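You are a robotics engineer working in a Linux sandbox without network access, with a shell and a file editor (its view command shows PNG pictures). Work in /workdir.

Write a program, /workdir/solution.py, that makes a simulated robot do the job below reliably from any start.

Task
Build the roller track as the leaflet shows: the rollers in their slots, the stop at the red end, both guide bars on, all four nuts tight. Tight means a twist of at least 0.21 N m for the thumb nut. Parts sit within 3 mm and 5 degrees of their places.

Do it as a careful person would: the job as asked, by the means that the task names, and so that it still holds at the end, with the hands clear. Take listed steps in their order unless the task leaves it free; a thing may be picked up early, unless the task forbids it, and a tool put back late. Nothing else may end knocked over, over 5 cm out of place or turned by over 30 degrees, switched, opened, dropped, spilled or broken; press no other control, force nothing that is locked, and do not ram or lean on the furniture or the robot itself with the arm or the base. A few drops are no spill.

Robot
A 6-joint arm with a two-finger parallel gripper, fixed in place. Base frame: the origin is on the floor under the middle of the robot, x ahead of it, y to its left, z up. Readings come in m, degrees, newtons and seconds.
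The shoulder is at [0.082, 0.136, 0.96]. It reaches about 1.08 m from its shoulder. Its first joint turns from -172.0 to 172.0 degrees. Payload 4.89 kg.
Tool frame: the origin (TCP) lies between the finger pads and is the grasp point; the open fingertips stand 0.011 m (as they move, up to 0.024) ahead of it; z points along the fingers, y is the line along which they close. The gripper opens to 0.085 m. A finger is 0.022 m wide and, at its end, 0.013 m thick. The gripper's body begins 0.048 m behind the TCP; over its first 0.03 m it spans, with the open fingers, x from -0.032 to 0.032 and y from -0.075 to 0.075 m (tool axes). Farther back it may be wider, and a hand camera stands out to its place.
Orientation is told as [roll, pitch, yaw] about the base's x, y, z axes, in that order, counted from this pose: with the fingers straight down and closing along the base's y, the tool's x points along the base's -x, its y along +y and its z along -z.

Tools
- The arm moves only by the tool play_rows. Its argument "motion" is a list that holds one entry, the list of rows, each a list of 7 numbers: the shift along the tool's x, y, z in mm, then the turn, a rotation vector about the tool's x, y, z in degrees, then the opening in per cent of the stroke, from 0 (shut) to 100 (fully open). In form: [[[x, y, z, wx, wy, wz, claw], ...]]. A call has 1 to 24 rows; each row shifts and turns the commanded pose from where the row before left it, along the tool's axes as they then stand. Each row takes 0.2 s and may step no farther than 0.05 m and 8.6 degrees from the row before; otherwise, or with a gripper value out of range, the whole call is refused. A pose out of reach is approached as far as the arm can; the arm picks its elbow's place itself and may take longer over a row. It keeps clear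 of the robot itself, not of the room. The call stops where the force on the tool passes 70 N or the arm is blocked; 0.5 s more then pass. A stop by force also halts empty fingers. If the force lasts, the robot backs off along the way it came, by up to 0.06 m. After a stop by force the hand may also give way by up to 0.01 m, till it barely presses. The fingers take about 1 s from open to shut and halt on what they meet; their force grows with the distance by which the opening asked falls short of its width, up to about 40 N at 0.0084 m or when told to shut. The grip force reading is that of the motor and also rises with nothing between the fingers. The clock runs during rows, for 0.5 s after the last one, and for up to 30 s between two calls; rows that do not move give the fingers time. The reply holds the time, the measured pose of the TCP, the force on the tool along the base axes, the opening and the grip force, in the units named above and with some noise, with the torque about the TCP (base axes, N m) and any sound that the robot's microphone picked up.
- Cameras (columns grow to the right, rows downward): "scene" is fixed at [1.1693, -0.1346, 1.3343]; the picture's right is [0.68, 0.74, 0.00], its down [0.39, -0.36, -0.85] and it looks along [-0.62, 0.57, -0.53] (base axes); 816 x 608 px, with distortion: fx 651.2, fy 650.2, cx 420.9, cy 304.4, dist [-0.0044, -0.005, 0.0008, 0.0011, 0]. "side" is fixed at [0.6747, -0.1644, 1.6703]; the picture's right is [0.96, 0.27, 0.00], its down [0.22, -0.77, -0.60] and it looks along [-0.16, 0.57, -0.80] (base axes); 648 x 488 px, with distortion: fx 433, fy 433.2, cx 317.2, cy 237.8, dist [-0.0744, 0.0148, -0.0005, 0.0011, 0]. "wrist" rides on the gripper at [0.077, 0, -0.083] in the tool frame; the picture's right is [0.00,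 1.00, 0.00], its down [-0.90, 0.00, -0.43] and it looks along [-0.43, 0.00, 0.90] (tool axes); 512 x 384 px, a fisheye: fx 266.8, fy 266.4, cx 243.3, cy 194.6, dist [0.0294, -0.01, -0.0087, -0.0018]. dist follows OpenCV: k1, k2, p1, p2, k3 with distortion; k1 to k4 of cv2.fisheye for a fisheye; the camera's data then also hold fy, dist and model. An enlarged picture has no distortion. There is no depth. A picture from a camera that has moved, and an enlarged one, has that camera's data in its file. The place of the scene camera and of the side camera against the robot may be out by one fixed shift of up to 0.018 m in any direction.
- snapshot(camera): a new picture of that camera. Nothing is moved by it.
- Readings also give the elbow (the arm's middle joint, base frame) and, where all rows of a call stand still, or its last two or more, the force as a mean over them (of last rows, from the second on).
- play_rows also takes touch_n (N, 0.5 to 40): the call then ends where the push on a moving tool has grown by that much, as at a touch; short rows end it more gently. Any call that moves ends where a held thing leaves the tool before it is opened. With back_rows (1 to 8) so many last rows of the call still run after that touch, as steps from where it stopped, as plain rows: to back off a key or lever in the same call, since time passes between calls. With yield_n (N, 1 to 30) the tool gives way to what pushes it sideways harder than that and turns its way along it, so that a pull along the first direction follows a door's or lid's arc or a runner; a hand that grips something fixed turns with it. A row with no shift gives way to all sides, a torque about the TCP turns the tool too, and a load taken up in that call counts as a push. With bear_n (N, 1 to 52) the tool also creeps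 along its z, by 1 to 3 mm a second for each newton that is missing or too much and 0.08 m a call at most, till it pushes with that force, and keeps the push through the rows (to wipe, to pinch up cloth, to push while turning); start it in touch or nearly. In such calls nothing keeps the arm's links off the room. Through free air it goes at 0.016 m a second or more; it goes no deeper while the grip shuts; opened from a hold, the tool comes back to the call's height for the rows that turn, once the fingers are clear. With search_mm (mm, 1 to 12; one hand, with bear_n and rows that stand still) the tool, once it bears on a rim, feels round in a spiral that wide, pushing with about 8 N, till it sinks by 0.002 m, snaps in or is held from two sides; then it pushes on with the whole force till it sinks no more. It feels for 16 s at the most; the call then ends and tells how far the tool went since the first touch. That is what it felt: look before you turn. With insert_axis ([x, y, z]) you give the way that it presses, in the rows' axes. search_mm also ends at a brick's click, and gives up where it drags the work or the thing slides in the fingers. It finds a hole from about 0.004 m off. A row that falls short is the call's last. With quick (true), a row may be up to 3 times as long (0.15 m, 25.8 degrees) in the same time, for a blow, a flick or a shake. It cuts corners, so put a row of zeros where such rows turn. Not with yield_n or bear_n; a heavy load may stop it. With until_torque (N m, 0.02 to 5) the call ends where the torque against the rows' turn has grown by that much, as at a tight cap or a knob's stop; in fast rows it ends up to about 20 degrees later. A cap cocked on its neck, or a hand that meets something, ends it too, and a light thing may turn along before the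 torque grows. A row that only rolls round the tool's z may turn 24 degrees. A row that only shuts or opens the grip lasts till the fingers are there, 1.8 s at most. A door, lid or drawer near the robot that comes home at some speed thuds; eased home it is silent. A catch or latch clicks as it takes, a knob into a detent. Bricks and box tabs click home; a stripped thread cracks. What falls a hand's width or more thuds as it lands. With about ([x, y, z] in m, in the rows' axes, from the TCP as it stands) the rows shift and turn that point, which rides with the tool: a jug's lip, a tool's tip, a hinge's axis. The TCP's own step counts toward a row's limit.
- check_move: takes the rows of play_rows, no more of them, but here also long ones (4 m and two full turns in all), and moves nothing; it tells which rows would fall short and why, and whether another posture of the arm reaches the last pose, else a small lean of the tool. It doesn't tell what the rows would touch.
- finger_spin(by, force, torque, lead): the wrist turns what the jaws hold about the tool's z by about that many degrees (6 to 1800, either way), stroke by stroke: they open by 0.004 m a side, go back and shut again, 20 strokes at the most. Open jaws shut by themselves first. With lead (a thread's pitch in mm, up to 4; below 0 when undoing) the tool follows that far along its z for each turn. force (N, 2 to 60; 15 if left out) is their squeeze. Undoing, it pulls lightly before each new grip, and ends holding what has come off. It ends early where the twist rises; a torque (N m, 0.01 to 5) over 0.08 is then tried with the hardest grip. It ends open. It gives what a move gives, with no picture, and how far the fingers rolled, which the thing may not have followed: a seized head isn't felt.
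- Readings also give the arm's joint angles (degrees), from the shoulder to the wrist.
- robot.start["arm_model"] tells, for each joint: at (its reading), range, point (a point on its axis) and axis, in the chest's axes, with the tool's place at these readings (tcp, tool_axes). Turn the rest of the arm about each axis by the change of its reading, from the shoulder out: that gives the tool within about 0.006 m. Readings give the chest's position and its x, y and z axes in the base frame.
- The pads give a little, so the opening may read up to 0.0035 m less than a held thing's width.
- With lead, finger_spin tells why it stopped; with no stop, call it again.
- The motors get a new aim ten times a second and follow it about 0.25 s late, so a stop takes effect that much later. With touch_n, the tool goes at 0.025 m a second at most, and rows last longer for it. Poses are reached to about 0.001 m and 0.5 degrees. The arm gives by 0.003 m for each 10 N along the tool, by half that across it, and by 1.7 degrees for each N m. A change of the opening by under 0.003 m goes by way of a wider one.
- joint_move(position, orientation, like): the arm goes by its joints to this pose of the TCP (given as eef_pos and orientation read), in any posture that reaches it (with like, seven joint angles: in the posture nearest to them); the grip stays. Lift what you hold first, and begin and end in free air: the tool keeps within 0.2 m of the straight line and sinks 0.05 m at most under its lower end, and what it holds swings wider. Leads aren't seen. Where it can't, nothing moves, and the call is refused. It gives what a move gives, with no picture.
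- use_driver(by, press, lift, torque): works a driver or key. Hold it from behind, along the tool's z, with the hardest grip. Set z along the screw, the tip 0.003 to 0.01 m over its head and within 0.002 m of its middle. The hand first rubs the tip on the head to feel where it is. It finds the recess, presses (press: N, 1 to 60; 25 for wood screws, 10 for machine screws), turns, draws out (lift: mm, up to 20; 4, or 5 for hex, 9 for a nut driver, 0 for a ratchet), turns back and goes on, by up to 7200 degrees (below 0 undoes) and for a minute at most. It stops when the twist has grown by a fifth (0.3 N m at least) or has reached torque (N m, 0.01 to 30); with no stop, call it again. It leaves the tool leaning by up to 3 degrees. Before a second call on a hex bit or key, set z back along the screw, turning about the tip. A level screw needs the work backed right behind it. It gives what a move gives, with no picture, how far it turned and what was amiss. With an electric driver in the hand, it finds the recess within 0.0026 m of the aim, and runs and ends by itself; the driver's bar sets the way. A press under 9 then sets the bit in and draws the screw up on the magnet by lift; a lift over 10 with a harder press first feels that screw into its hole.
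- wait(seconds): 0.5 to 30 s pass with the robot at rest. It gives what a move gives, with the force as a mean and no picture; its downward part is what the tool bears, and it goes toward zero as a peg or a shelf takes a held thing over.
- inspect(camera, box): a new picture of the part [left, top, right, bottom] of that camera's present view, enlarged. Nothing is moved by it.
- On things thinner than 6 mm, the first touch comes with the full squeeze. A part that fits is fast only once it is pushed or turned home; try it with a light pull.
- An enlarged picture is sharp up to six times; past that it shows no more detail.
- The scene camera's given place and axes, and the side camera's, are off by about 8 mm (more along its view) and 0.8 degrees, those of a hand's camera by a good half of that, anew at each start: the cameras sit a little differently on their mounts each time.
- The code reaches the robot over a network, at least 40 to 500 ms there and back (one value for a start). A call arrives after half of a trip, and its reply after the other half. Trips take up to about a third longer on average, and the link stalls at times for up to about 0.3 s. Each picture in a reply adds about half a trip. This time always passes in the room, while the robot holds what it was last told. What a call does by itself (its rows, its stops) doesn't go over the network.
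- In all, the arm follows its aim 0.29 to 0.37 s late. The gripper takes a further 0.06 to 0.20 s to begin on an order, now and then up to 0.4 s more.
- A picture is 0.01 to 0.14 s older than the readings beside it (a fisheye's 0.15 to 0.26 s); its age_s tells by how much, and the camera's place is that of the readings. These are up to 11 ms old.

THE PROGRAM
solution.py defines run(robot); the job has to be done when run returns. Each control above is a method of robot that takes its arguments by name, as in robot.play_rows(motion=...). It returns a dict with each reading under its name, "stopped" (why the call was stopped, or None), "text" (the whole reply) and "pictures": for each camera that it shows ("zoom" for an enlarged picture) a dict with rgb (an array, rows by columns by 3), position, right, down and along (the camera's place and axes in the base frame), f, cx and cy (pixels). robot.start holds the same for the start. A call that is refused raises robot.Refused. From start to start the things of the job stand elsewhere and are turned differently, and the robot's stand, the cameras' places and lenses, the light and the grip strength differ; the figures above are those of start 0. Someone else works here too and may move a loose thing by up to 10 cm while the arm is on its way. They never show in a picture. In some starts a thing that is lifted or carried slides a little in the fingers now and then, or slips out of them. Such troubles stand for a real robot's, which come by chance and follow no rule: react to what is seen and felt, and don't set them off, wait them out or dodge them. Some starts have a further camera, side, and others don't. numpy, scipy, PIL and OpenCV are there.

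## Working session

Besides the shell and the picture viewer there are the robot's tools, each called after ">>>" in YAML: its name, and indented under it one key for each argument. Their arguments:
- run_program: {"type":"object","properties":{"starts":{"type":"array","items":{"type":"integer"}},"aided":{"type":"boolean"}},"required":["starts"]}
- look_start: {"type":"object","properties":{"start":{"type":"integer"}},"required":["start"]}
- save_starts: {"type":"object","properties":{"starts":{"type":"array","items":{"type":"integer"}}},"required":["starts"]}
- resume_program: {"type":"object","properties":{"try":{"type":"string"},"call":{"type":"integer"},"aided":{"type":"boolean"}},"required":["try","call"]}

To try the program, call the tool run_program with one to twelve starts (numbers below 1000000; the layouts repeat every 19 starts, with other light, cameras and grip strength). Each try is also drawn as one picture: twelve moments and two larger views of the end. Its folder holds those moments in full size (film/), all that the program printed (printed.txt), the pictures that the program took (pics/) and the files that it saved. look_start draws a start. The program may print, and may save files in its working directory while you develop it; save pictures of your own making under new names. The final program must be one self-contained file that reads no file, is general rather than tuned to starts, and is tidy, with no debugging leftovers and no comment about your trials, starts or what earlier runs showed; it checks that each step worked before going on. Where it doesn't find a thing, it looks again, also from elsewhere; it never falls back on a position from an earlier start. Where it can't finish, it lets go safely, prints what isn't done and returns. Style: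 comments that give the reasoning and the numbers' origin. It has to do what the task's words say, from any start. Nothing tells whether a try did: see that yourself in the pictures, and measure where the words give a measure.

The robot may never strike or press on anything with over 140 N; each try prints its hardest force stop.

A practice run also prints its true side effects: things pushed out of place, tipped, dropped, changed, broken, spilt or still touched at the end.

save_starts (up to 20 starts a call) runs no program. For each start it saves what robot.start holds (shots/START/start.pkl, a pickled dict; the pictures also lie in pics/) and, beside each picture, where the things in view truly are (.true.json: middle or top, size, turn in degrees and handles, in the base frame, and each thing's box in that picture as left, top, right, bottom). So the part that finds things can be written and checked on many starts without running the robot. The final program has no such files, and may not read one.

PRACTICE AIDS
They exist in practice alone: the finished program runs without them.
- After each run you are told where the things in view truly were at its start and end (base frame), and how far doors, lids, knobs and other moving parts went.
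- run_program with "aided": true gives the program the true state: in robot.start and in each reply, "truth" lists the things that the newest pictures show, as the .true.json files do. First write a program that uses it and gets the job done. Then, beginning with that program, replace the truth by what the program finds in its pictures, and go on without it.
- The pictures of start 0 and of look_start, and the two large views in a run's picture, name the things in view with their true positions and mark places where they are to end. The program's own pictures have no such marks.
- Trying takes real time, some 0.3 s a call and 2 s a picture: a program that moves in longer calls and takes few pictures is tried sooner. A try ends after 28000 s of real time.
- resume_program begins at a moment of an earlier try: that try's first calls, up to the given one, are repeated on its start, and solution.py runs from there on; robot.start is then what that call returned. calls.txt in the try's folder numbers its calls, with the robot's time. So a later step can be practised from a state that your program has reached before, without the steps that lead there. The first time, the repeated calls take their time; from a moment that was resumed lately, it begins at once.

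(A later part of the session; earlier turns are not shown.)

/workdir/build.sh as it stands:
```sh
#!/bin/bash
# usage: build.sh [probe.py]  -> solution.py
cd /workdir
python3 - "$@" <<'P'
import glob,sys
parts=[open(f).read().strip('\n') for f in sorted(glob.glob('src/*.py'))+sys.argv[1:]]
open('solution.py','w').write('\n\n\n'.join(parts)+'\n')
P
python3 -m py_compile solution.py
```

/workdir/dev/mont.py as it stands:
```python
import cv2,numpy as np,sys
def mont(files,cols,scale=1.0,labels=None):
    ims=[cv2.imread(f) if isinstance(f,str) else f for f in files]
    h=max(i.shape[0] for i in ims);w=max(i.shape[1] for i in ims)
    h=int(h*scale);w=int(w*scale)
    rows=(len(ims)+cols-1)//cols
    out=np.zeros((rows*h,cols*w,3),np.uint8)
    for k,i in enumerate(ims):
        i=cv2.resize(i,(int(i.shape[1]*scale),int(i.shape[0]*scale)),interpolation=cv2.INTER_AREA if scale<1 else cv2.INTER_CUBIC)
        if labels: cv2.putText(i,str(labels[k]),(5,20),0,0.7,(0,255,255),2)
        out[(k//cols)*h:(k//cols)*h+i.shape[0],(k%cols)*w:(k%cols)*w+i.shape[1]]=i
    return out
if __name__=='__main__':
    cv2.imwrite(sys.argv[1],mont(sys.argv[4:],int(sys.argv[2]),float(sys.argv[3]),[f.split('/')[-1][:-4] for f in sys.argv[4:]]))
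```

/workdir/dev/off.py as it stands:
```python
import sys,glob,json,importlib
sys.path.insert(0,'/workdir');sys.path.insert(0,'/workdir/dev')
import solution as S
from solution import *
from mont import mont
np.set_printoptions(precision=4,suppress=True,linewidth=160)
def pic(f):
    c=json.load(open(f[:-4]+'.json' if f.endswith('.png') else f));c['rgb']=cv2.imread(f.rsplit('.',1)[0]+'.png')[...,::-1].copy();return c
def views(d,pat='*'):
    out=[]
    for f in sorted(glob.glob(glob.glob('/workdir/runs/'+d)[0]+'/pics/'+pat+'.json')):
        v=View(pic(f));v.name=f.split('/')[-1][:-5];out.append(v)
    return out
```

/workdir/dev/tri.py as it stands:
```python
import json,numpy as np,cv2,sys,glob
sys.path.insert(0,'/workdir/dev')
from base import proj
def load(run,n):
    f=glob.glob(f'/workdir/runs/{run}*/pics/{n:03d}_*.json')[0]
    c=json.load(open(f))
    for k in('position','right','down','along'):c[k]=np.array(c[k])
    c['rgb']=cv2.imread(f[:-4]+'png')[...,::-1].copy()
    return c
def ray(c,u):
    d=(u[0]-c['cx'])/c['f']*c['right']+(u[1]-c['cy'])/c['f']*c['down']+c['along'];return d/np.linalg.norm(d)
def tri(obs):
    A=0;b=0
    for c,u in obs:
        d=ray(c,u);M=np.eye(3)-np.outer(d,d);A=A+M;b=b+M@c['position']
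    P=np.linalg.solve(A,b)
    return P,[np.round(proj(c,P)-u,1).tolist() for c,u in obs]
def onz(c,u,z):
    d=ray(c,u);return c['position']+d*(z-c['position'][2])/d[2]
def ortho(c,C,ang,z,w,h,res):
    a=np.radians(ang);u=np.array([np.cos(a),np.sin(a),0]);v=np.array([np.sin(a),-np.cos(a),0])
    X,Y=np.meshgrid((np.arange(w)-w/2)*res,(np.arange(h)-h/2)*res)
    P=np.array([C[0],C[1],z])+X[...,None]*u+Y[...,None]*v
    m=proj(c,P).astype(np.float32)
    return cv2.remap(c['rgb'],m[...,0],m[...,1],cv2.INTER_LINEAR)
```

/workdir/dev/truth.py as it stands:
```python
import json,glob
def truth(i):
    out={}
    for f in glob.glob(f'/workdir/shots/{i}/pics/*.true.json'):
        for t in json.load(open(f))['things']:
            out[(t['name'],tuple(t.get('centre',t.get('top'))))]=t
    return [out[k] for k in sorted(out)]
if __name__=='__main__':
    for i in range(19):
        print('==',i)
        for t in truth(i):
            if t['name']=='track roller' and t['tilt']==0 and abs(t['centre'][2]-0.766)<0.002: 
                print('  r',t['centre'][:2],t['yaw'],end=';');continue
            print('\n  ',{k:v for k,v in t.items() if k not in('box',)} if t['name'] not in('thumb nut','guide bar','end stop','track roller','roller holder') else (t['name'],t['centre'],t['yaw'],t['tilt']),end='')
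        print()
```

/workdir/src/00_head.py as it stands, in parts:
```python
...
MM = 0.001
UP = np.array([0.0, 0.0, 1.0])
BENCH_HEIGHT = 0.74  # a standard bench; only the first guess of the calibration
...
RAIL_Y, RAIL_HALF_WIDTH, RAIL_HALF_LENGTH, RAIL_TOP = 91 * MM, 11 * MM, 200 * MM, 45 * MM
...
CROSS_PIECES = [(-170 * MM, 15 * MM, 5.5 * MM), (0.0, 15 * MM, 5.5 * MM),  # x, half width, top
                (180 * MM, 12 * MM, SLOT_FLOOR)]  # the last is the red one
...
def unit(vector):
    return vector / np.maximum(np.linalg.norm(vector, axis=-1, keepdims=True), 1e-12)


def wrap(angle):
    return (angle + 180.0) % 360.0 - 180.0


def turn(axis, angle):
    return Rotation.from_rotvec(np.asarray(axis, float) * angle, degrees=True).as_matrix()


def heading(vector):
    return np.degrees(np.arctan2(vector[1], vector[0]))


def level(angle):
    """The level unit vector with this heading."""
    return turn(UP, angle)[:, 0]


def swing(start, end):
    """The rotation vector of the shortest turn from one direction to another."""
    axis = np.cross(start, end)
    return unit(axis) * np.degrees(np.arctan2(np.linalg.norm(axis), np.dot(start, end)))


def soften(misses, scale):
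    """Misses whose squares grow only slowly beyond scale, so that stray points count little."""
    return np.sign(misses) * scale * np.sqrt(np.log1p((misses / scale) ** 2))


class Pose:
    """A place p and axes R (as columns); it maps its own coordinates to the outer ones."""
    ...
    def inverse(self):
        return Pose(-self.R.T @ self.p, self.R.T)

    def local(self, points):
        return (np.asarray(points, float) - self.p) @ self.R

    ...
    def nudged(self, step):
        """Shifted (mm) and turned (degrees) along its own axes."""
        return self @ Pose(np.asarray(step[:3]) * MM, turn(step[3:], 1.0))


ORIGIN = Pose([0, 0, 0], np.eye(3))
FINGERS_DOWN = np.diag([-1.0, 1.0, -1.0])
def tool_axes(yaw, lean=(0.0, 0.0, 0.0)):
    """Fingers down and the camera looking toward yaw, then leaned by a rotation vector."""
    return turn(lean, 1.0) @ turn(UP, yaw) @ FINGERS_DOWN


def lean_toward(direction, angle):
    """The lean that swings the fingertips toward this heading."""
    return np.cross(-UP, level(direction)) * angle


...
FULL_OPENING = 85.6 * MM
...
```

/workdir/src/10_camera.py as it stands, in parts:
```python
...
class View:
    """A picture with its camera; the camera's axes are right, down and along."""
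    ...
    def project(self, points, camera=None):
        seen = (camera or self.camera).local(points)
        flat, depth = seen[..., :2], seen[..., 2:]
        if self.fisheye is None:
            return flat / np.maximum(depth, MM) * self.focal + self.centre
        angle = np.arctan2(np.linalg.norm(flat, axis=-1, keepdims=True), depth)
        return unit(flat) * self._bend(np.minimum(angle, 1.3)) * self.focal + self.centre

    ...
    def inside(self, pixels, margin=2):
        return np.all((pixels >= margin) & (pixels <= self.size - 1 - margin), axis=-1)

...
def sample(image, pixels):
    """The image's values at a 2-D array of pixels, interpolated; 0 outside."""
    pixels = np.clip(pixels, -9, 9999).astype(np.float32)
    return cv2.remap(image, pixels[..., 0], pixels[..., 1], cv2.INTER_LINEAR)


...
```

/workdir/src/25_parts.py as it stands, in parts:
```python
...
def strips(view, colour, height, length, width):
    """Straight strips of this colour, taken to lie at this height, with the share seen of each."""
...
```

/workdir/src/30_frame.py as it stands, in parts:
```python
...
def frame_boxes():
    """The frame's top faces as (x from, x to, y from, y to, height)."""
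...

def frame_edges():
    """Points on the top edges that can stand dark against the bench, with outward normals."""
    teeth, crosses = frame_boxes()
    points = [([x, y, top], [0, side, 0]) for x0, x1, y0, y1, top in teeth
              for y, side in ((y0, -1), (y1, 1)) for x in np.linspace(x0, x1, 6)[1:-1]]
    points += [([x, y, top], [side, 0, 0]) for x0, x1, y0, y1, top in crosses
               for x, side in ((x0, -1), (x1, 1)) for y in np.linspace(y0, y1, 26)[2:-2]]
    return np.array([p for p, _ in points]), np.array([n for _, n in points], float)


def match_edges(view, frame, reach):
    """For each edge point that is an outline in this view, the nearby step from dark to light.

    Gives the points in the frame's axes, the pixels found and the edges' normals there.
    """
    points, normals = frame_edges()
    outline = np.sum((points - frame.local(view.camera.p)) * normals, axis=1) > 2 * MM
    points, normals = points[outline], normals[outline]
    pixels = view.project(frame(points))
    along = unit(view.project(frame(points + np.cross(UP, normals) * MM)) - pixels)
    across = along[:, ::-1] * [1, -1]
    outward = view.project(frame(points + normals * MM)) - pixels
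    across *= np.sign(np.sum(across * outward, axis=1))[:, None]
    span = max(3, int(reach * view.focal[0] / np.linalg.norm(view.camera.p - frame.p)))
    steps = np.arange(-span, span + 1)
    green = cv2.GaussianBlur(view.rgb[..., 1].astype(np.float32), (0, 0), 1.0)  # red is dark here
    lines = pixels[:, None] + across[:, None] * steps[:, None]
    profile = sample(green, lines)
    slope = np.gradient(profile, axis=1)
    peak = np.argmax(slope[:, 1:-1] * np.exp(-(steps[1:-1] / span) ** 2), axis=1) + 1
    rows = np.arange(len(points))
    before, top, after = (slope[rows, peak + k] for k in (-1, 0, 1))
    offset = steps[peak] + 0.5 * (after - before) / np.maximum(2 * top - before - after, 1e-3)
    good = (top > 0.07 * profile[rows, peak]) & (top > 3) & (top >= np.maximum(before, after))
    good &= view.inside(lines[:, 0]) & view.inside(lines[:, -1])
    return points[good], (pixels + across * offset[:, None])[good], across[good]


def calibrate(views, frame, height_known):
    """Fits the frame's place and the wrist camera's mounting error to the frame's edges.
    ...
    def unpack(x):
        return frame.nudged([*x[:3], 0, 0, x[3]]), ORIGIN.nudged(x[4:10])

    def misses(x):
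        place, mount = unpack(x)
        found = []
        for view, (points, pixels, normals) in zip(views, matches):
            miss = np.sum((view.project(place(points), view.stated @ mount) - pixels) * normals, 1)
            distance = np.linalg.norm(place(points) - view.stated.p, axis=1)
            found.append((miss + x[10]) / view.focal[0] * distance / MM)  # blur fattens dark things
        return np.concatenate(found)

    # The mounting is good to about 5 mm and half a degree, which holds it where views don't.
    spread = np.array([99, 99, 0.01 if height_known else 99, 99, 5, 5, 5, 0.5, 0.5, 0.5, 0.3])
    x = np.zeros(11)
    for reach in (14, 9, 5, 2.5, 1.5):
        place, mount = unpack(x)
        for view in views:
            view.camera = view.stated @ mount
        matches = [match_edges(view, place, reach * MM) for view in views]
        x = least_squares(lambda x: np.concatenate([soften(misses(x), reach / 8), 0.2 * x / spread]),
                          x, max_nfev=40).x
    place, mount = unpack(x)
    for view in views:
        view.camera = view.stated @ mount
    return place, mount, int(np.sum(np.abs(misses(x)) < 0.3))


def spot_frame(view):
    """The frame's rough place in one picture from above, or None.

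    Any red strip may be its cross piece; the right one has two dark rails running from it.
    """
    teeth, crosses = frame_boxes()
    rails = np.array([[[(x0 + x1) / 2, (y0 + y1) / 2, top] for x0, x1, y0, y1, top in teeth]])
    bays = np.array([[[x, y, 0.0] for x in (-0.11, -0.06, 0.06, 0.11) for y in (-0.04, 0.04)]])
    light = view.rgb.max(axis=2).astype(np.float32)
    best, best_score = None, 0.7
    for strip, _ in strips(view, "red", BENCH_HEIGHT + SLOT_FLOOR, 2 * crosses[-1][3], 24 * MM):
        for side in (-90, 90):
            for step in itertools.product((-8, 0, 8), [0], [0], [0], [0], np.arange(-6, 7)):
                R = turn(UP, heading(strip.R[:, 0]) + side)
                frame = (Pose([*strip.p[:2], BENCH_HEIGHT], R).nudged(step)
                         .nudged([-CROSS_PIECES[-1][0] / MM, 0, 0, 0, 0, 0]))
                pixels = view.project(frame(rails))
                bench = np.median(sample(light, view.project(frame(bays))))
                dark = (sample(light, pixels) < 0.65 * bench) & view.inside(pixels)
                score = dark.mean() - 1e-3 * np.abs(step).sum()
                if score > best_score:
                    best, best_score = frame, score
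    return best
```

View /workdir/start0/pics/000_scene.png

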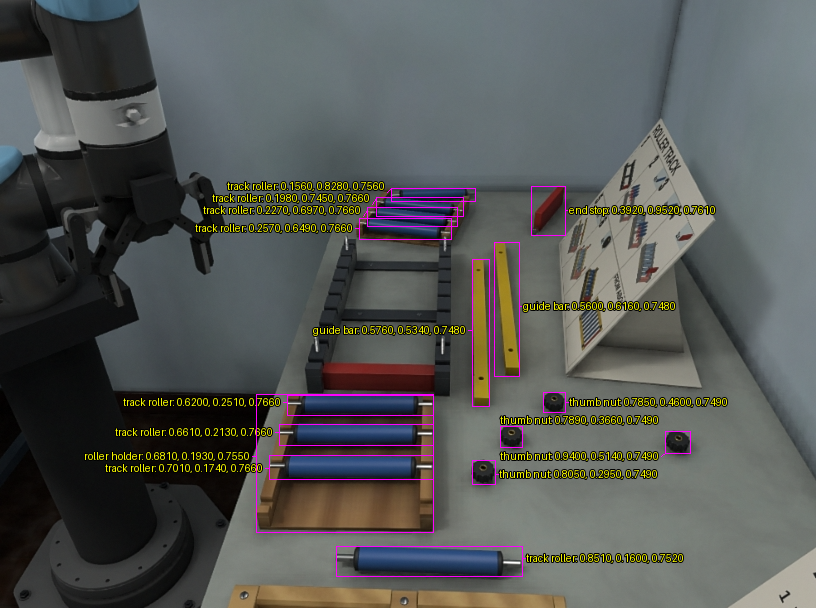

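```bash
cd /workdir && python3 dev/truth.py | head -60; ls runs; cat dev/p4.py dev/survey_view.py; python3 -c "
import pickle
s=pickle.load(open('shots/0/start.pkl','rb'))
print({k:(v if k not in('pictures','text') else '...') for k,v in s.items()})
print(s['text'])
for c,p in s['pictures'].items(): print(c,{k:v for k,v in p.items() if k!='rgb'})
"
```

```text
== 0

   ('end stop', [0.392, 0.952, 0.761], -160.0, 0)
   ('guide bar', [0.56, 0.616, 0.748], -46.0, 0)
   ('guide bar', [0.576, 0.534, 0.748], -46.0, 0)
   ('roller holder', [0.681, 0.193, 0.755], -44.0, 0)
   ('thumb nut', [0.785, 0.46, 0.749], 136.0, 0)
   ('thumb nut', [0.789, 0.366, 0.749], -119.0, 0)
   ('thumb nut', [0.805, 0.295, 0.749], -49.0, 0)
   ('thumb nut', [0.94, 0.514, 0.749], -5.0, 0)
   ('track roller', [0.156, 0.828, 0.756], -33.0, 6)  r [0.198, 0.745] -58.0;  r [0.227, 0.697] -58.0;  r [0.257, 0.649] -58.0;  r [0.62, 0.251] -44.0;  r [0.661, 0.213] -44.0;  r [0.701, 0.174] -44.0;
   ('track roller', [0.851, 0.16, 0.752], -45.0, 0)
== 1

   ('end stop', [0.475, 0.886, 0.761], 64.0, 0)
   ('guide bar', [0.643, 0.566, 0.748], -45.0, 0)
   ('guide bar', [0.706, 0.561, 0.748], -44.0, 0)
   ('roller holder', [0.31, 0.659, 0.755], -42.0, 0)
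   ('thumb nut', [0.844, 0.369, 0.749], 45.0, 0)
   ('thumb nut', [0.878, 0.311, 0.749], -122.0, 0)
   ('thumb nut', [0.955, 0.451, 0.749], 131.0, 0)
   ('thumb nut', [1.003, 0.482, 0.749], -88.0, 0)
   ('track roller', [0.179, 0.706, 0.756], -81.0, 4)  r [0.289, 0.677] -42.0;  r [0.33, 0.64] -42.0;  r [0.372, 0.602] -42.0;  r [0.711, 0.271] -46.0;  r [0.75, 0.231] -46.0;  r [0.79, 0.191] -46.0;
   ('track roller', [0.926, 0.143, 0.752], 123.0, 0)
== 2

   ('end stop', [0.446, 0.847, 0.761], -16.0, 0)
   ('guide bar', [0.532, 0.552, 0.748], -50.0, 0)
   ('guide bar', [0.599, 0.61, 0.748], 139.0, 0)
   ('roller holder', [0.204, 0.681, 0.755], -49.0, 0)
   ('thumb nut', [0.709, 0.372, 0.749], -108.0, 0)
   ('thumb nut', [0.78, 0.427, 0.749], -30.0, 0)
   ('thumb nut', [0.848, 0.347, 0.749], -178.0, 0)
   ('thumb nut', [0.907, 0.226, 0.749], -130.0, 0)
   ('track roller', [0.119, 0.794, 0.752], 144.0, 45)  r [0.186, 0.702] -49.0;  r [0.223, 0.66] -49.0;
   ('track roller', [0.281, 0.577, 0.752], -40.0, 135)  r [0.681, 0.241] -43.0;  r [0.722, 0.203] -43.0;  r [0.763, 0.165] -43.0;  r [0.804, 0.127] -43.0;
== 3

   ('end stop', [0.417, 0.849, 0.761], 29.0, 0)
   ('guide bar', [0.61, 0.56, 0.748], -45.0, 0)
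   ('guide bar', [0.655, 0.644, 0.748], -41.0, 0)
   ('roller holder', [0.76, 0.205, 0.755], -37.0, 0)
   ('thumb nut', [0.705, 0.377, 0.749], -58.0, 0)
   ('thumb nut', [0.778, 0.385, 0.749], -137.0, 0)
   ('thumb nut', [0.834, 0.447, 0.749], -6.0, 0)
   ('thumb nut', [0.861, 0.328, 0.749], -127.0, 0)
   ('track roller', [0.18, 0.873, 0.752], -34.0, 0)  r [0.197, 0.75] -45.0;  r [0.237, 0.711] -45.0;  r [0.276, 0.671] -45.0;  r [0.693, 0.255] -37.0;  r [0.738, 0.222] -37.0;  r [0.783, 0.188] -37.0;  r [0.827, 0.154] -37.0;
== 4

   ('end stop', [0.323, 0.849, 0.761], 30.0, 0)
   ('guide bar', [0.52, 0.565, 0.748], -43.0, 0)
   ('guide bar', [0.649, 0.607, 0.748], 138.0, 0)
   ('roller holder', [0.185, 0.707, 0.755], -59.0, 0)
   ('thumb nut', [0.653, 0.513, 0.749], -176.0, 0)
   ('thumb nut', [0.732, 0.411, 0.749], -50.0, 0)
   ('thumb nut', [0.736, 0.345, 0.749], -146.0, 0)
   ('thumb nut', [0.842, 0.506, 0.749], 163.0, 0)  r [0.142, 0.779] -59.0;  r [0.171, 0.731] -59.0;  r [0.199, 0.683] -59.0;  r [0.228, 0.635] -59.0;  r [0.6, 0.267] -45.0;  r [0.64, 0.228] -45.0;  r [0.679, 0.188] -45.0;  r [0.719, 0.149] -45.0;
== 5

   ('end stop', [0.273, 0.806, 0.761], 167.0, 0)
002_start1
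003_start1
004_start1
005_start1
006_start0
006_start1
006_start2
006_start3
006_start4
006_start5
006_start6
006_start7
006_start8
006_start9
007_start10
007_start11
007_start12
007_start13
007_start14
007_start15
007_start16
007_start17
007_start18
008_start1
def run(robot):
    a=Arm(robot)
    u=np.array([1,-1,0])/2**.5;v=np.array([1,1,0])/2**.5
    C=np.array([0.5269,0.4483,0.785])
    # calibration views
    for s,w,h,yaw,tilt in ((0,0.0,0.17,45,0),(0.12,0.05,0.13,45,-15),(-0.12,0.0,0.13,45,10),(0.0,0,0.13,-45,0),(0.0,0,0.13,135,0),(0.1,0.0,0.13,135,-20),(-0.1,0.0,0.13,-45,-20),(0.0,0.05,0.13,175,0)):
        a.go(C+u*s+v*w+[0,0,h],Ryaw(yaw,tilt),hold=3);a.zoom([110,10,380,280]);a.snap()
    for P in ([0.77,0.211,0.755],[0.926,0.143,0.752],[0.179,0.706,0.756]):
        for d in(-0.04,0.04):
            a.go(np.array(P)+u*d+[0,0,0.14],Ryaw(45),hold=3);a.zoom([110,10,380,280])
    a.go(C+u*0.2+[0,0,0.2],Ryaw(30),g=35,hold=3);a.zoom_at(a.p+[0,0,0.12],130,'scene')
    a.go(C+u*0.2+[0,0,0.2],Ryaw(120),g=35,hold=3);a.zoom_at(a.p+[0,0,0.12],130,'scene')
    a.go(C+u*0.2+[0,0,0.2],Ryaw(-60),g=55,hold=3);a.zoom_at(a.p+[0,0,0.12],130,'scene')
    a.save()
import sys;sys.path.insert(0,'/workdir/dev')
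from tri import *
from mont import mont
from truth import truth
def loadall(d,pat='*_wrist'):
    out=[]
    for f in sorted(glob.glob(d+'/pics/'+pat+'.json')):
        c=json.load(open(f))
        for k in('position','right','down','along'):c[k]=np.array(c[k])
        c['rgb']=cv2.imread(f[:-4]+'png')[...,::-1].copy();c['name']=f.split('/')[-1][:-5];out.append(c)
    return out
if __name__=='__main__':
  ims=[]
  for i in range(19):
    d=glob.glob(f'/workdir/runs/00[67]_start{i}')[0]
    L=loadall(d)[1:]
    b=np.mean([t['centre'] for t in truth(i) if t['name']=='guide bar'],0)
    C=b-0.035*np.array([1,1,0]);res=0.002;w,h=640,340
    a=np.radians(-45);u=np.array([np.cos(a),np.sin(a),0]);v=np.array([np.sin(a),-np.cos(a),0])
    X,Y=np.meshgrid((np.arange(w)-w/2)*res,(np.arange(h)-h/2)*res)
    P=np.array([C[0],C[1],0.755])+X[...,None]*u+Y[...,None]*v
    best=np.full((h,w),9.);out=np.zeros((h,w,3),np.uint8)
    for c in L:
        m=proj(c,P).astype(np.float32);im=cv2.remap(c['rgb'],m[...,0],m[...,1],cv2.INTER_LINEAR)
        d=np.linalg.norm((P-c['position'])[...,:2],axis=-1)+(m[...,1]>245)*1+(m[...,1]<2)*5+(np.abs(m[...,0]-243)>220)*5
        s=d<best;out[s]=im[s];best[s]=d[s]
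    ims.append(np.clip(out[...,::-1]*1.4,0,255).astype(np.uint8))
  cv2.imwrite('view/a.png',mont(ims[:10],3,1,list(range(10))));cv2.imwrite('view/b.png',mont(ims[10:],3,1,list(range(10,19))))
{'stopped': None, 'text': '...', 'time_s': 0.0, 'eef_pos': [0.5626, 0.056, 1.0186], 'orientation': [0.0, 0.0, 0.0], 'contact_force': [0.0, -0.3, 0.3], 'ft_torque': [0.03, -0.01, 0.02], 'grip_width': 0.0852, 'finger_force': 0.0, 'joint angles': [-9.0, 2.1, 0.0, 106.4, 108.5, 90.0, -9.0], 'elbow': [0.0758, 0.0049, 1.3868], 'chest position': [-0.0002, 0.0001, 0.9601], 'chest axes': [[1.0, 0.0002, 0.0], [-0.0002, 1.0, 0.0], [0.0, 0.0, 1.0]], 'pictures': '...', 'arm_model': {'at': [-9.02, 2.11, 0.0, 106.36, 108.46, 90.01, -9.03], 'range': [[-170.0, 170.0], [-95.0, 112.0], [0.0, 0.0], [2.0, 164.0], [-66.0, 273.0], [-170.0, 170.0], [-175.0, 175.0]], 'point': [[0.06, 0.0, 0.0], [0.0816, 0.1363, 0.0], [0.0816, 0.1363, 0.0], [0.0765, 0.0045, 0.4247], [0.4437, -0.0539, 0.3005], [0.4637, 0.0716, 0.3005], [0.5624, 0.0559, 0.2005]], 'axis': [[0.0, 0.0, 1.0], [0.1568, 0.9876, 0.0], [0.0, 0.0, 0.0], [0.1568, 0.9876, 0.0], [-0.1568, -0.9876, 0.0], [-0.9876, 0.1568, 0.0002], [-0.0003, -0.0001, -1.0]], 'slides': [False, False, False, False, False, False, False], 'tcp': [0.5624, 0.0559, 0.0585], 'tool_axes': [[-1.0, -0.0001, 0.0003], [-0.0001, 1.0, -0.0001], [-0.0003, -0.0001, -1.0]]}}
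time_s: 0.0
eef_pos: [0.5626, 0.056, 1.0186]
orientation: [0.0, 0.0, 0.0]
contact_force: [0.0, -0.3, 0.3]
ft_torque: [0.03, -0.01, 0.02]
grip_width: 0.0852
finger_force: 0.0
joint angles: [-9.0, 2.1, 0.0, 106.4, 108.5, 90.0, -9.0]
elbow: [0.0758, 0.0049, 1.3868]
chest position: [-0.0002, 0.0001, 0.9601]
chest axes: [[1.0, 0.0002, 0.0], [-0.0002, 1.0, 0.0], [0.0, 0.0, 1.0]]
scene {'position': array([ 1.1693, -0.1346,  1.3343]), 'right': array([0.6773, 0.7357, 0.    ]), 'down': array([ 0.3927, -0.3615, -0.8457]), 'along': array([-0.6221,  0.5728, -0.5337]), 'f': 651.2, 'cx': 420.9, 'cy': 304.4, 'fy': 650.2, 'dist': array([-0.0044, -0.005 ,  0.0008,  0.0011,  0.    ]), 'model': 'radial', 'age_s': 0.096}
wrist {'position': array([0.4851, 0.0561, 1.1026]), 'right': array([-1.e-04,  1.e+00,  5.e-04]), 'down': array([ 9.028e-01, -1.000e-04,  4.301e-01]), 'along': array([ 4.301e-01,  5.000e-04, -9.028e-01]), 'f': 266.8, 'cx': 243.3, 'cy': 194.6, 'fy': 266.4, 'dist': array([ 0.0294, -0.01  , -0.0087, -0.0018]), 'model': 'fisheye', 'age_s': 0.218}
side {'position': array([ 0.6747, -0.1644,  1.6703]), 'right': array([0.9634, 0.268 , 0.    ]), 'down': array([ 0.2151, -0.7734, -0.5964]), 'along': array([-0.1598,  0.5745, -0.8027]), 'f': 433.0, 'cx': 317.2, 'cy': 237.8, 'fy': 433.2, 'dist': array([-0.0744,  0.0148, -0.0005,  0.0011,  0.    ]), 'model': 'radial', 'age_s': 0.062}Exception ignored on flushing sys.stdout:
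BrokenPipeError: [Errno 32] Broken pipe
```

```bash
cd /workdir && cat > src/20_arm.py <<'EOF'
# ---------------------------------------------------------------------------- the arm

def split(R):
    """The yaw and the lean of these tool axes; the inverse of tool_axes."""
    lean = swing(-UP, R[:, 2])
    return heading((turn(lean, -1.0) @ R @ FINGERS_DOWN)[:, 0]), lean


class Arm:
    """Straight moves of the tool, the grip, and pictures of the wrist camera."""

    def __init__(self, robot):
        self.robot, self.claw = robot, 100.0
        self._note(robot.start)
        self.rim = View(robot.start["pictures"]["wrist"])  # the lens, for aiming enlargements
        self.lens = self.pose.inverse() @ self.rim.stated
        self.mount = ORIGIN  # the camera's true pose within its stated one, once calibrated
        self.tint = np.ones(3)
        # The links' lengths, from the joints' axes in the robot's own model.
        model = robot.start["arm_model"]
        points, axes = np.array(model["point"]), np.array(model["axis"])
        self.shoulder = points[0] + robot.start["chest position"]
        self.sideways = (model["tcp"] - points[0]) @ axes[1]
        in_plane = points - np.outer(points @ axes[1], axes[1])
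        self.span = sum(np.linalg.norm(in_plane[i] - in_plane[j]) for i, j in ((1, 3), (3, 4)))
        self.wrist_link = np.linalg.norm(np.cross(points[6] - points[5], axes[6]))
        self.hand_length = (model["tcp"] - points[5]) @ axes[6]

    def _note(self, reply):
        self.reply, self.width = reply, reply["grip_width"]
        self.force = np.array(reply.get("mean force", reply["contact_force"]), float)
        turned = Rotation.from_euler("xyz", reply["orientation"], degrees=True).as_matrix()
        self.pose = Pose(reply["eef_pos"], turned @ FINGERS_DOWN)
        return reply

    def posture(self, pose):
        """The first and the last joint's angle at this pose, and the reach left to spare."""
        wrist = pose([0, 0, -self.hand_length]) - self.shoulder
        radius = max(np.hypot(*wrist[:2]), 2 * self.sideways)
        first = heading(wrist) - np.degrees(np.arcsin(self.sideways / radius))
        link = unit(np.cross(pose.R[:, 2], level(first + 90)))
        inner = wrist - self.sideways * level(first + 90) - self.wrist_link * link
        last = -heading(-pose.R.T @ link) if False else heading(pose.R.T @ -link * [1, -1, 1])
        return first, last, self.span - np.linalg.norm(inner)

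    def reaches(self, pose):
        """A nearly straight arm moves poorly, so 8 mm of the reach stay unused."""
        _, last, spare = self.posture(pose)
        return spare > 8 * MM and abs(last) < 168

    def play(self, steps, **options):
        """Plays steps (mm, degrees) with the present grip; gives why it stopped, or None."""
        rows = [[*map(float, step), float(self.claw)] for step in steps]
        for start in range(0, len(rows), 24):
            if self._note(self.robot.play_rows(motion=[rows[start:start + 24]], **options))["stopped"]:
                break
        return self.reply["stopped"]

    def steps(self, targets, stride):
        """Steps through the targets, turning the way that keeps the last joint in its range."""
        steps, start = [], self.pose
        for target in targets:
            (yaw, lean), (end_yaw, end_lean) = split(start.R), split(target.R)
            (first, last, _), (end_first, end_last, _) = self.posture(start), self.posture(target)
            by_joints = (end_first - first) - (end_last - last)
            spin = by_joints + wrap(end_yaw - yaw - by_joints)
            angle = np.hypot(spin, np.linalg.norm(end_lean - lean))
            count = int(np.ceil(max(np.linalg.norm(target.p - start.p) / stride, angle / 8, 1e-9)))
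            here = start
            for share in np.arange(1, count + 1) / count:
                there = Pose(start.p + share * (target.p - start.p),
                             tool_axes(yaw + share * spin, lean + share * (end_lean - lean)))
                step = here.inverse() @ there
                steps.append([*step.p / MM, *Rotation.from_matrix(step.R).as_rotvec(degrees=True)])
                here = there
            start = target
        return steps

    def move(self, *targets, stride=45 * MM):
        """Moves through free air, and comes to rest."""
        stopped = self.play(self.steps(targets, stride) + [np.zeros(6)] * 2)
        return not stopped and np.linalg.norm(self.pose.p - targets[-1].p) < 15 * MM

    def settle(self, target, tolerance=0.3 * MM):
        """The joints stick by about a millimetre, but the readings are true: correct by them."""
        for _ in range(5):
            miss = target.inverse() @ self.pose
            angle = Rotation.from_matrix(miss.R).magnitude()
            if np.hypot(*miss.p[:2]) < tolerance > abs(miss.p[2]) / 2 and angle * 0.1 < tolerance:
                break
            self.move(target, stride=10 * MM)

    def feel(self, target, force):
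        """Moves slowly toward the target until the push grows by force; says if it did."""
        return bool(self.play(self.steps([target], 5 * MM), touch_n=force))

    def grip(self, opening):
        self.claw = float(np.clip(100 * opening / FULL_OPENING, 0, 100))
        return self.play([np.zeros(6)] * 3)

    def _view(self, picture):
        view = View(picture, self.tint)
        view.camera = view.stated @ self.mount
        view.tool, view.opening = view.stated @ self.lens.inverse(), self.width
        return view

    def picture(self):
        return self._view(self.robot.snapshot(camera="wrist")["pictures"]["wrist"])

    def close_up(self, point, half):
        """An enlarged picture round this point, half so many pixels to each side."""
        pixel = self.rim.project(np.asarray(point), self.pose @ self.lens @ self.mount)
        pixel = np.clip(pixel, half, self.rim.size - half).astype(int)
        area = [int(edge) for edge in (*(pixel - half), *(pixel + half))]
        return self._view(self.robot.inspect(camera="wrist", box=area)["pictures"]["zoom"])

    def vantage(self, point, height, yaw, slant=10.0, lean=0.0):
        """The tool pose whose camera sees the point from this height, slant degrees ahead."""
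        R = tool_axes(yaw, lean_toward(yaw, lean))
        camera = point + height * (UP - np.tan(np.radians(slant)) * level(yaw))
        return Pose(camera - R @ self.lens.p, R)
EOF
python3 - <<'EOF'
import re
s=open('/workdir/src/20_arm.py').read()
s=s.replace("last = -heading(-pose.R.T @ link) if False else heading(pose.R.T @ -link * [1, -1, 1])","last = -heading(pose.R.T @ -link)")
open('/workdir/src/20_arm.py','w').write(s)
EOF
./build.sh; cd dev; cat > t6.py <<'EOF'
from off import *
import pickle
class Rb: pass
for i in (0,1,5,9):
    r=Rb();r.start=pickle.load(open(f'/workdir/shots/{i}/start.pkl','rb'))
    a=Arm(r);print(a.shoulder,a.sideways,a.span,a.wrist_link,a.hand_length,a.posture(a.pose),r.start['joint angles'],r.start['eef_pos'],r.start['orientation'],a.lens.p)
print(a.posture(Pose(a.pose.p,tool_axes(30))))
EOF
python3 t6.py; cat ../runs/008_start1/calls.txt | head -8; ls ../runs/008_start1
```

```text
[0.0598 0.0001 0.9601] 0.13398316 0.8169977545065977 0.09996894123964904 0.24197195999999999 (np.float64(-9.01363929163617), np.float64(-9.013639291636169), np.float64(0.3263634428680056)) [-9.0, 2.1, 0.0, 106.4, 108.5, 90.0, -9.0] [0.5626, 0.056, 1.0186] [0.0, 0.0, 0.0] [ 0.0775  0.0001 -0.084 ]
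[ 0.0599 -0.0001  0.96  ] 0.13396600000000003 0.8169852633281915 0.09996636513000215 0.24200653 (np.float64(40.80404453504993), np.float64(40.80404453504995), np.float64(0.23106278670993208)) [40.8, 9.9, 0.0, 88.5, 98.4, 90.0, 40.8] [0.397, 0.4679, 1.0796] [0.0, 0.0, 0.0] [ 0.0775  0.0001 -0.0839]
[ 0.06   -0.0001  0.96  ] 0.13398734 0.8170038084043463 0.10000689976196649 0.24209999999999998 (np.float64(70.59289732531995), np.float64(70.59289732531995), np.float64(0.22532231465171348)) [70.6, 6.8, 0.0, 87.3, 94.1, 90.0, 70.6] [0.1135, 0.555, 1.112] [0.0, 0.0, 0.0] [ 0.0775  0.     -0.084 ]
[0.0601 0.     0.96  ] 0.13402169999999997 0.8169639293083656 0.09999004014765468 0.24199156 (np.float64(32.43268601867338), np.float64(32.43268601867336), np.float64(0.26090609054733205)) [32.4, 13.8, 0.0, 94.3, 108.1, 90.0, 32.4] [0.4726, 0.4209, 1.0089] [0.0, 0.0, 0.0] [ 0.0763  0.     -0.0838]
(np.float64(32.43268601867338), np.float64(2.4326860186733636), np.float64(0.26090609054733205))
1 2.8 s play_rows
2 3.2 s inspect
3 3.8 s snapshot
4 6.4 s play_rows
5 6.8 s inspect
6 7.4 s snapshot
7 10.4 s play_rows
8 10.8 s inspect
calls.txt
film
film.png
log.pkl
pics
printed.txt
solution.py
```

```bash
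cd /workdir && python3 - <<'EOF'
s=open('src/30_frame.py').read()
a=s.index('def frame_edges');b=s.index('def match_edges')
s=s[:a]+'''def frame_edges(view, frame):
    """Points on the top edges that stand dark against the bench in this view, and their normals."""
    teeth, crosses = frame_boxes()
    edges = [([x, y, top], [0, side, 0]) for x0, x1, y0, y1, top in teeth
             for y, side in ((y0, -1), (y1, 1)) for x in np.linspace(x0, x1, 6)[1:-1]]
    edges += [([x, y, top], [side, 0, 0]) for x0, x1, y0, y1, top in crosses
              for x, side in ((x0, -1), (x1, 1)) for y in np.linspace(y0, y1, 26)[2:-2]]
    points, normals = np.array(edges, float).swapaxes(0, 1)
    far_side = np.sum((points - frame.local(view.camera.p)) * normals, axis=1) > 2 * MM
    pixels = view.project(frame(points))
    seen = far_side & view.inside(pixels, 8) & (sample(view.hidden * 1.0, pixels[None])[0] == 0)
    return points[seen], normals[seen]


def align_frame(view, frame):
    """The place near the guess where the edges have most contrast, and that contrast."""
    green = np.log(view.rgb[..., 1].astype(np.float32) + 10)  # red is dark in this channel
    for stride, count in ((4, 6), (1.5, 3)):
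        points, normals = frame_edges(view, frame)
        if len(points) < 20:
            return frame, 0.0
        grid = np.arange(-count, count + 1)
        places = [frame.nudged([x * stride, y * stride, 0, 0, 0, yaw * stride / 4])
                  for x, y, yaw in itertools.product(grid, repeat=3)]
        outer, inner = (sample(green, view.project(np.array([place(points + normals * gap)
                                                             for place in places])))
                        for gap in (max(stride, 2) * MM, -max(stride, 2) * MM))
        contrast = np.clip(outer - inner, -0.5, 0.5).mean(axis=1)
        frame = places[np.argmax(contrast)]
    return frame, contrast.max()


'''+s[b:]
s=s.replace('''    points, normals = frame_edges()
    outline = np.sum((points - frame.local(view.camera.p)) * normals, axis=1) > 2 * MM
    points, normals = points[outline], normals[outline]
''','''    points, normals = frame_edges(view, frame)
''')
a=s.index('    x = np.zeros(11)');b=s.index('    place, mount = unpack(x)\n    for view in views:\n        view.camera = view.stated @ mount\n    return')
s=s[:a]+'''    x = np.zeros(11)
    places = [align_frame(view, frame)[0] for view in views]  # each view has its own error at first
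    for reach in (4, 2.5, 1.5):
        matches = [match_edges(view, place, reach * MM) for view, place in zip(views, places)]
        for scale in (10 * reach, reach / 2, reach / 8):
            x = least_squares(lambda x: np.concatenate([soften(misses(x), scale), 0.2 * x / spread]),
                              x, max_nfev=30).x
        place, mount = unpack(x)
        places = [place] * len(views)
        for view in views:
            view.camera = view.stated @ mount
    return place, mount, np.mean(np.abs(misses(x)) < 0.3)
'''+s[s.index('\n\ndef spot_frame'):]
a=s.index('def spot_frame')
s=s[:a]+'''def spot_frame(view):
    """The frame's rough place in one picture from above, or None.

    Any red strip may be its cross piece; the right one has the frame's edges running from it.
    """
    x, _, top = CROSS_PIECES[-1]
    found = []
    for strip, _ in strips(view, "red", BENCH_HEIGHT + top, 2 * (RAIL_Y - RAIL_HALF_WIDTH), 24 * MM):
        for side in (-90, 90):
            R = turn(UP, heading(strip.R[:, 0]) + side)
            found.append(align_frame(view, Pose([*strip.p[:2], BENCH_HEIGHT] - x * R[:, 0], R)))
    frame, contrast = max(found, key=lambda entry: entry[1], default=(None, 0.0))
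    return frame if contrast > 0.3 else None
'''
open('src/30_frame.py','w').write(s)
EOF
./build.sh; cd dev; cat > t7.py <<'EOF'
from off import *
import time,pickle
def prep(i):
    V=views(f'00[67]_start{i}','*wrist')
    s=pickle.load(open(f'/workdir/shots/{i}/start.pkl','rb'))
    T=Pose(s['eef_pos'],Rotation.from_euler('xyz',s['orientation'],degrees=True).as_matrix()@FINGERS_DOWN)
    M=V[0].stated.inverse()@T
    for v in V: v.tool=v.stated@M;v.opening=0.0852
    return V[1:]
if __name__=='__main__':
  for i in range(19):
    V=prep(i);t0=time.time()
    x, _, top = CROSS_PIECES[-1];found=[]
    for strip,_ in strips(V[3],'red',0.74+top,.16,.024):
        for side in(-90,90):
            R=turn(UP,heading(strip.R[:,0])+side)
            f,c=align_frame(V[3],Pose([*strip.p[:2],.74]-x*R[:,0],R));found.append(round(float(c),2))
    F=spot_frame(V[3]);t1=time.time()
    if F is None: print(i,found,None);continue
    f,m,k=calibrate(V[1:4],F,True)
    print(i,found,f.p,round(heading(f.R[:,0]),2),round(heading(F.R[:,0]),2),((F.p-f.p)[:2]*1000).round(1),round(k,2),(m.p*1000).round(1),round(t1-t0,1),round(time.time()-t1,1))
EOF
python3 t7.py
```

```text
0 [0.19, 0.19, 0.08, 0.0] None
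1 [0.34, 0.2, 0.31, 0.12, 0.13, 0.05] [0.5309 0.4457 0.74  ] -45.0 -45.05 [-3.8  3.4] 0.78 [-4.   1.7 -0.9] 4.6 0.9
2 [0.22, 0.23, 0.06, 0.08] None
3 [0.36, 0.14, 0.1, 0.22] [0.4956 0.4768 0.74  ] -49.32 -44.69 [-1.1  4.4] 0.59 [ 2.6  2.4 -4. ] 1.9 1.5
4 [0.24, 0.15, 0.14, 0.2] None
5 [0.28, 0.2, 0.1, 0.12] None
6 [0.23, 0.2, 0.06, 0.2] None
7 [0.32, 0.11, 0.04, 0.1, 0.06, 0.12] [0.3493 0.4835 0.74  ] -45.03 -45.54 [ 2.4 -3.6] 0.84 [ 1.1  1.7 -0.7] 2.4 0.8
8 [0.25, 0.18, 0.05, 0.04] None
9 [0.29, 0.17, 0.12, 0.22] None
10 [0.22, 0.26, 0.08, 0.09, 0.13, 0.16, 0.08, 0.09] None
11 [0.28, 0.24, 0.03, 0.05, 0.05, 0.06] None
12 [0.31, 0.19, 0.12, 0.06, 0.17, 0.09] [0.5273 0.4376 0.74  ] -45.05 -44.82 [-0.1 -3.7] 0.89 [ 0.3  1.2 -4.2] 2.6 1.3
13 [0.26, 0.26, 0.21, 0.06, 0.06, 0.05] None
14 [0.27, 0.18, 0.1, 0.25] None
15 [0.2, 0.28, 0.23, 0.09, 0.06, 0.05] None
16 [0.34, 0.24, 0.04, 0.06, 0.07, 0.04] [0.4174 0.3355 0.74  ] -45.1 -45.39 [ 1.4 -0.5] 0.8 [-0.1 -1.3 -4.5] 3.0 1.2
17 [0.2, 0.2, 0.12, 0.05, 0.12, 0.1] None
18 [0.3, 0.16, 0.04, 0.07, 0.07, 0.04] None
```

```bash
cd /workdir/dev; cat > t8.py <<'EOF'
from t7 import *
ims=[]
for i in (0,2,3,10,13,17):
    V=prep(i);v=V[3];im=np.clip(v.rgb[...,::-1]*1.4,0,255).astype(np.uint8);im=cv2.resize(im,None,fx=2,fy=2)
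    x, _, top = CROSS_PIECES[-1];found=[]
    for strip,_ in strips(v,'red',0.74+top,.16,.024):
        for side in(-90,90):
            R=turn(UP,heading(strip.R[:,0])+side)
            f,c=align_frame(v,Pose([*strip.p[:2],.74]-x*R[:,0],R));found.append((c,f))
    f=max(found,key=lambda e:e[0])[1]
    for p in v.project(f(frame_edges(v,f)[0])): cv2.circle(im,(int(p[0]*2+1),int(p[1]*2+1)),1,(0,255,0),-1)
    ims.append(im[80:560,180:820])
cv2.imwrite('../view/a.png',mont(ims,3,0.9))
EOF
python3 t8.py
```

```text
(no output)
```

View /workdir/view/a.png

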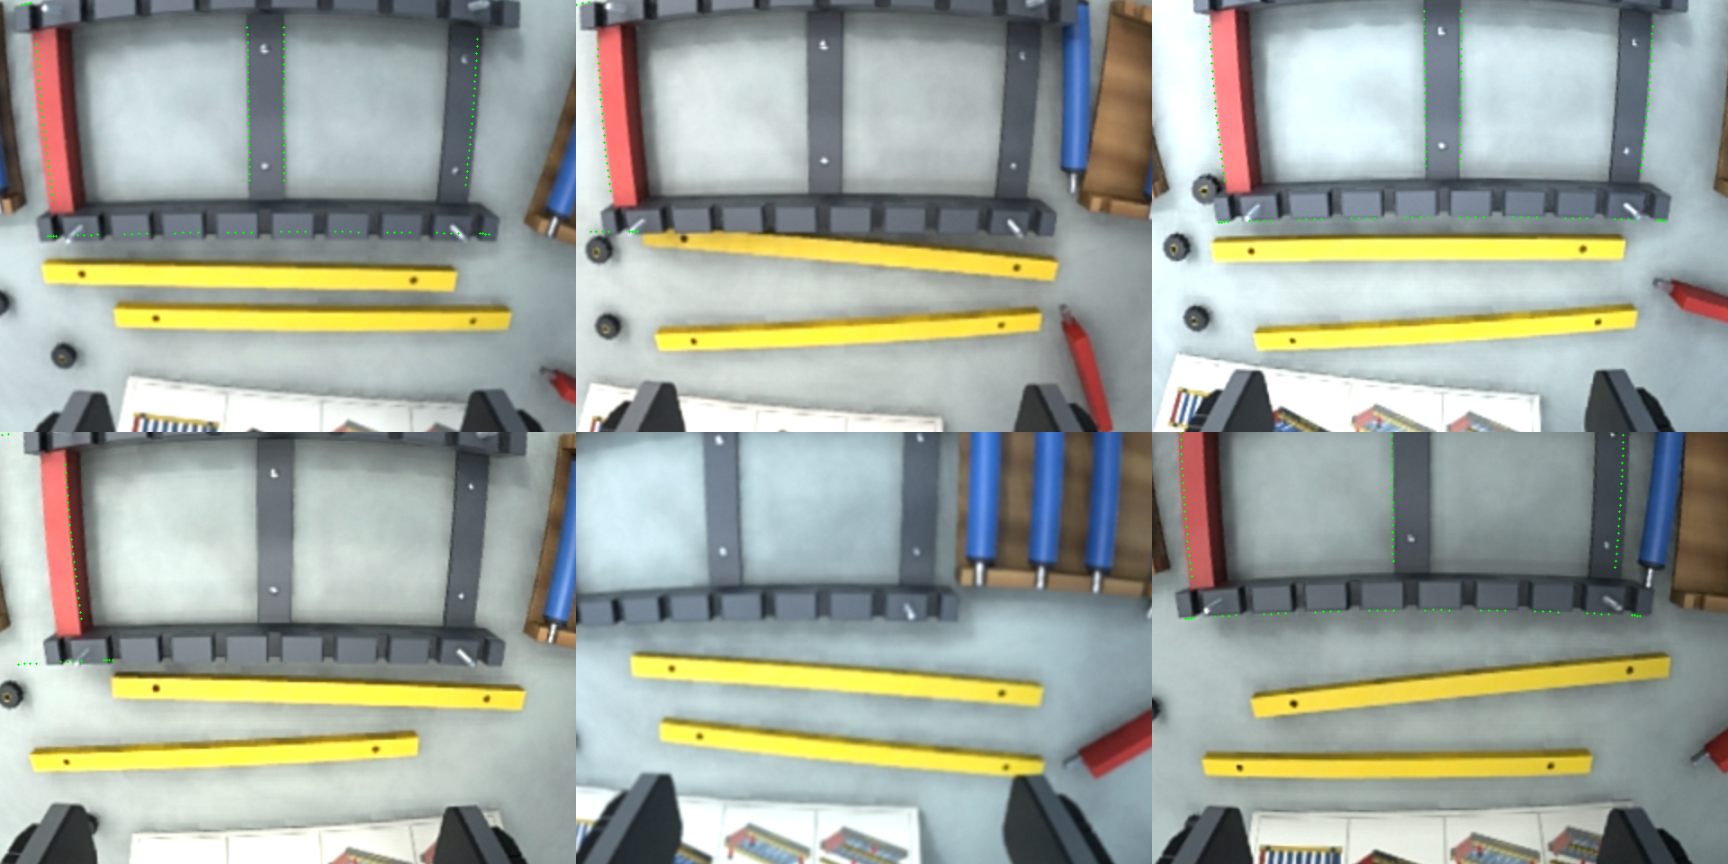

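```bash
cd /workdir && python3 - <<'EOF'
s=open('src/30_frame.py').read()
a=s.index('def align_frame');b=s.index('def match_edges')
s=s[:a]+'''def align_frame(view, frame):
    """The place near the guess where the edges have most contrast, and the sum of that."""
    green = np.log(view.rgb[..., 1].astype(np.float32) + 10)  # red is dark in this channel
    for stride, gap, count in ((5, 7, 4), (2, 4, 3)):  # mm, mm, strides to each side
        points, normals = frame_edges(view, frame)
        if len(points) < 40:
            return frame, 0.0
        grid = np.arange(-count, count + 1) * stride
        places = [frame.nudged([x, y, 0, 0, 0, yaw / 4]) for x, y, yaw in itertools.product(grid, repeat=3)]
        outer, inner = (sample(green, view.project([place(points + side * gap * MM * normals)
                                                    for place in places])) for side in (1, -1))
        contrast = np.tanh((outer - inner) / 0.3).sum(axis=1)
        frame = places[np.argmax(contrast)]
    return frame, contrast.max()


'''+s[b:]
s=s.replace("contrast > 0.3","contrast > 60")
open('src/30_frame.py','w').write(s)
EOF
./build.sh; cd dev; python3 t7.py
```

```text
0 [108.96, 58.68, 31.98, 0.0] [0.477  0.4256 0.74  ] -45.23 -44.37 [-23.2  22.4] 0.51 [-0.5  3.   2.2] 0.5 0.9
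1 [119.21, 58.15, 0.0, 52.61, 17.77, 20.93] [0.5304 0.4458 0.74  ] -44.99 -44.8 [-3.8  5.5] 0.75 [-3.7  1.4 -1. ] 1.0 0.7
2 [92.76, 60.03, 26.96, 28.77] [0.4555 0.442  0.74  ] -45.21 -49.15 [8.7 7.3] 0.77 [ 0.8 -2.3  4.4] 0.7 0.5
3 [131.78, 56.39, 29.35, 22.51] [0.4972 0.4749 0.74  ] -45.02 -44.69 [-4.9  5.7] 0.78 [-5.4  0.3 -3. ] 0.5 0.5
4 [105.5, 51.8, 36.31, 22.58] [0.4272 0.4818 0.74  ] -47.32 -43.43 [6.1 0.2] 0.72 [ 0.   4.9 -9.2] 0.5 0.8
5 [111.45, 59.04, 25.77, 36.99] [0.353  0.3319 0.74  ] -44.95 -45.15 [12.  16.1] 0.81 [ 0.6 -0.4  0.6] 0.6 0.5
6 [80.38, 72.89, 25.41, 21.69] [0.3674 0.398  0.74  ] -45.03 -44.5 [ 2.8 -2.4] 0.59 [ 0.3 -0.1  0.7] 0.5 0.7
7 [115.34, 44.01, 13.06, 32.06, 15.37, 33.0] [0.3493 0.4835 0.74  ] -45.03 -45.66 [ 3.2 -2.9] 0.84 [ 1.1  1.7 -0.7] 0.8 0.4
8 [102.01, 53.63, 23.84, 19.3] [0.4075 0.349  0.74  ] -45.4 -45.6 [-20.4  15.7] 0.64 [ 0.1  2.4 -5.8] 0.6 0.6
9 [105.98, 50.46, 35.56, 24.41] [0.5263 0.4377 0.74  ] -44.93 -44.25 [-1.6 -1.4] 0.86 [ 0.3  1.9 -5.2] 0.6 0.6
10 [123.11, 72.62, 15.36, 30.79, 18.36, 37.42, 20.08, 27.34] [0.4304 0.316  0.74  ] -44.24 -45.49 [-7.7 17.2] 0.51 [ 1.7  6.  -6. ] 1.1 0.9
11 [117.75, 63.59, 13.08, 28.9, 0.0, 30.16] [0.2847 0.4067 0.74  ] -45.0 -45.03 [-2.2  5.3] 0.9 [-4.3  2.5 -4.4] 0.8 0.5
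12 [126.09, 58.8, 21.42, 21.38, 25.02, 25.43] [0.5407 0.4517 0.74  ] -45.09 -45.07 [-14.4 -18.2] 0.82 [ 0.2  0.3 -4.8] 0.9 0.6
13 [101.79, 58.64, 24.16, 29.83, 18.27, 22.28] [0.4741 0.4616 0.74  ] -45.01 -45.72 [17.5 11.1] 0.81 [  4.3 -15.2 -11.3] 1.3 0.8
14 [110.2, 43.97, 38.53, 0.0] [0.4592 0.371  0.74  ] -44.99 -45.1 [1.9 1.6] 0.89 [-1.1  3.3 -3.2] 0.7 0.6
15 [66.28, 61.41, 23.02, 47.38, 16.84, 22.62] [0.3063 0.3865 0.74  ] -44.98 -45.06 [  4.9 -15.1] 0.53 [ 0.9  0.4 -1.5] 1.0 0.9
16 [144.1, 59.48, 15.7, 26.22, 12.72, 19.81] [0.4179 0.3388 0.74  ] -45.1 -45.27 [ 1.2 -2.7] 0.78 [ 1.8  0.5 -3.9] 1.4 0.9
17 [73.18, 53.36, 23.51, 22.22, 23.7, 31.25] [0.3482 0.4039 0.74  ] -45.18 -45.21 [1.  2.6] 0.76 [ 0.3 -2.1  8.4] 1.0 0.5
18 [119.95, 55.56, 13.53, 26.9, 14.09, 20.25] [0.4782 0.4193 0.74  ] -45.6 -44.52 [-21.   16.9] 0.49 [ 2.7  5.9 -6.3] 1.0 0.9
```

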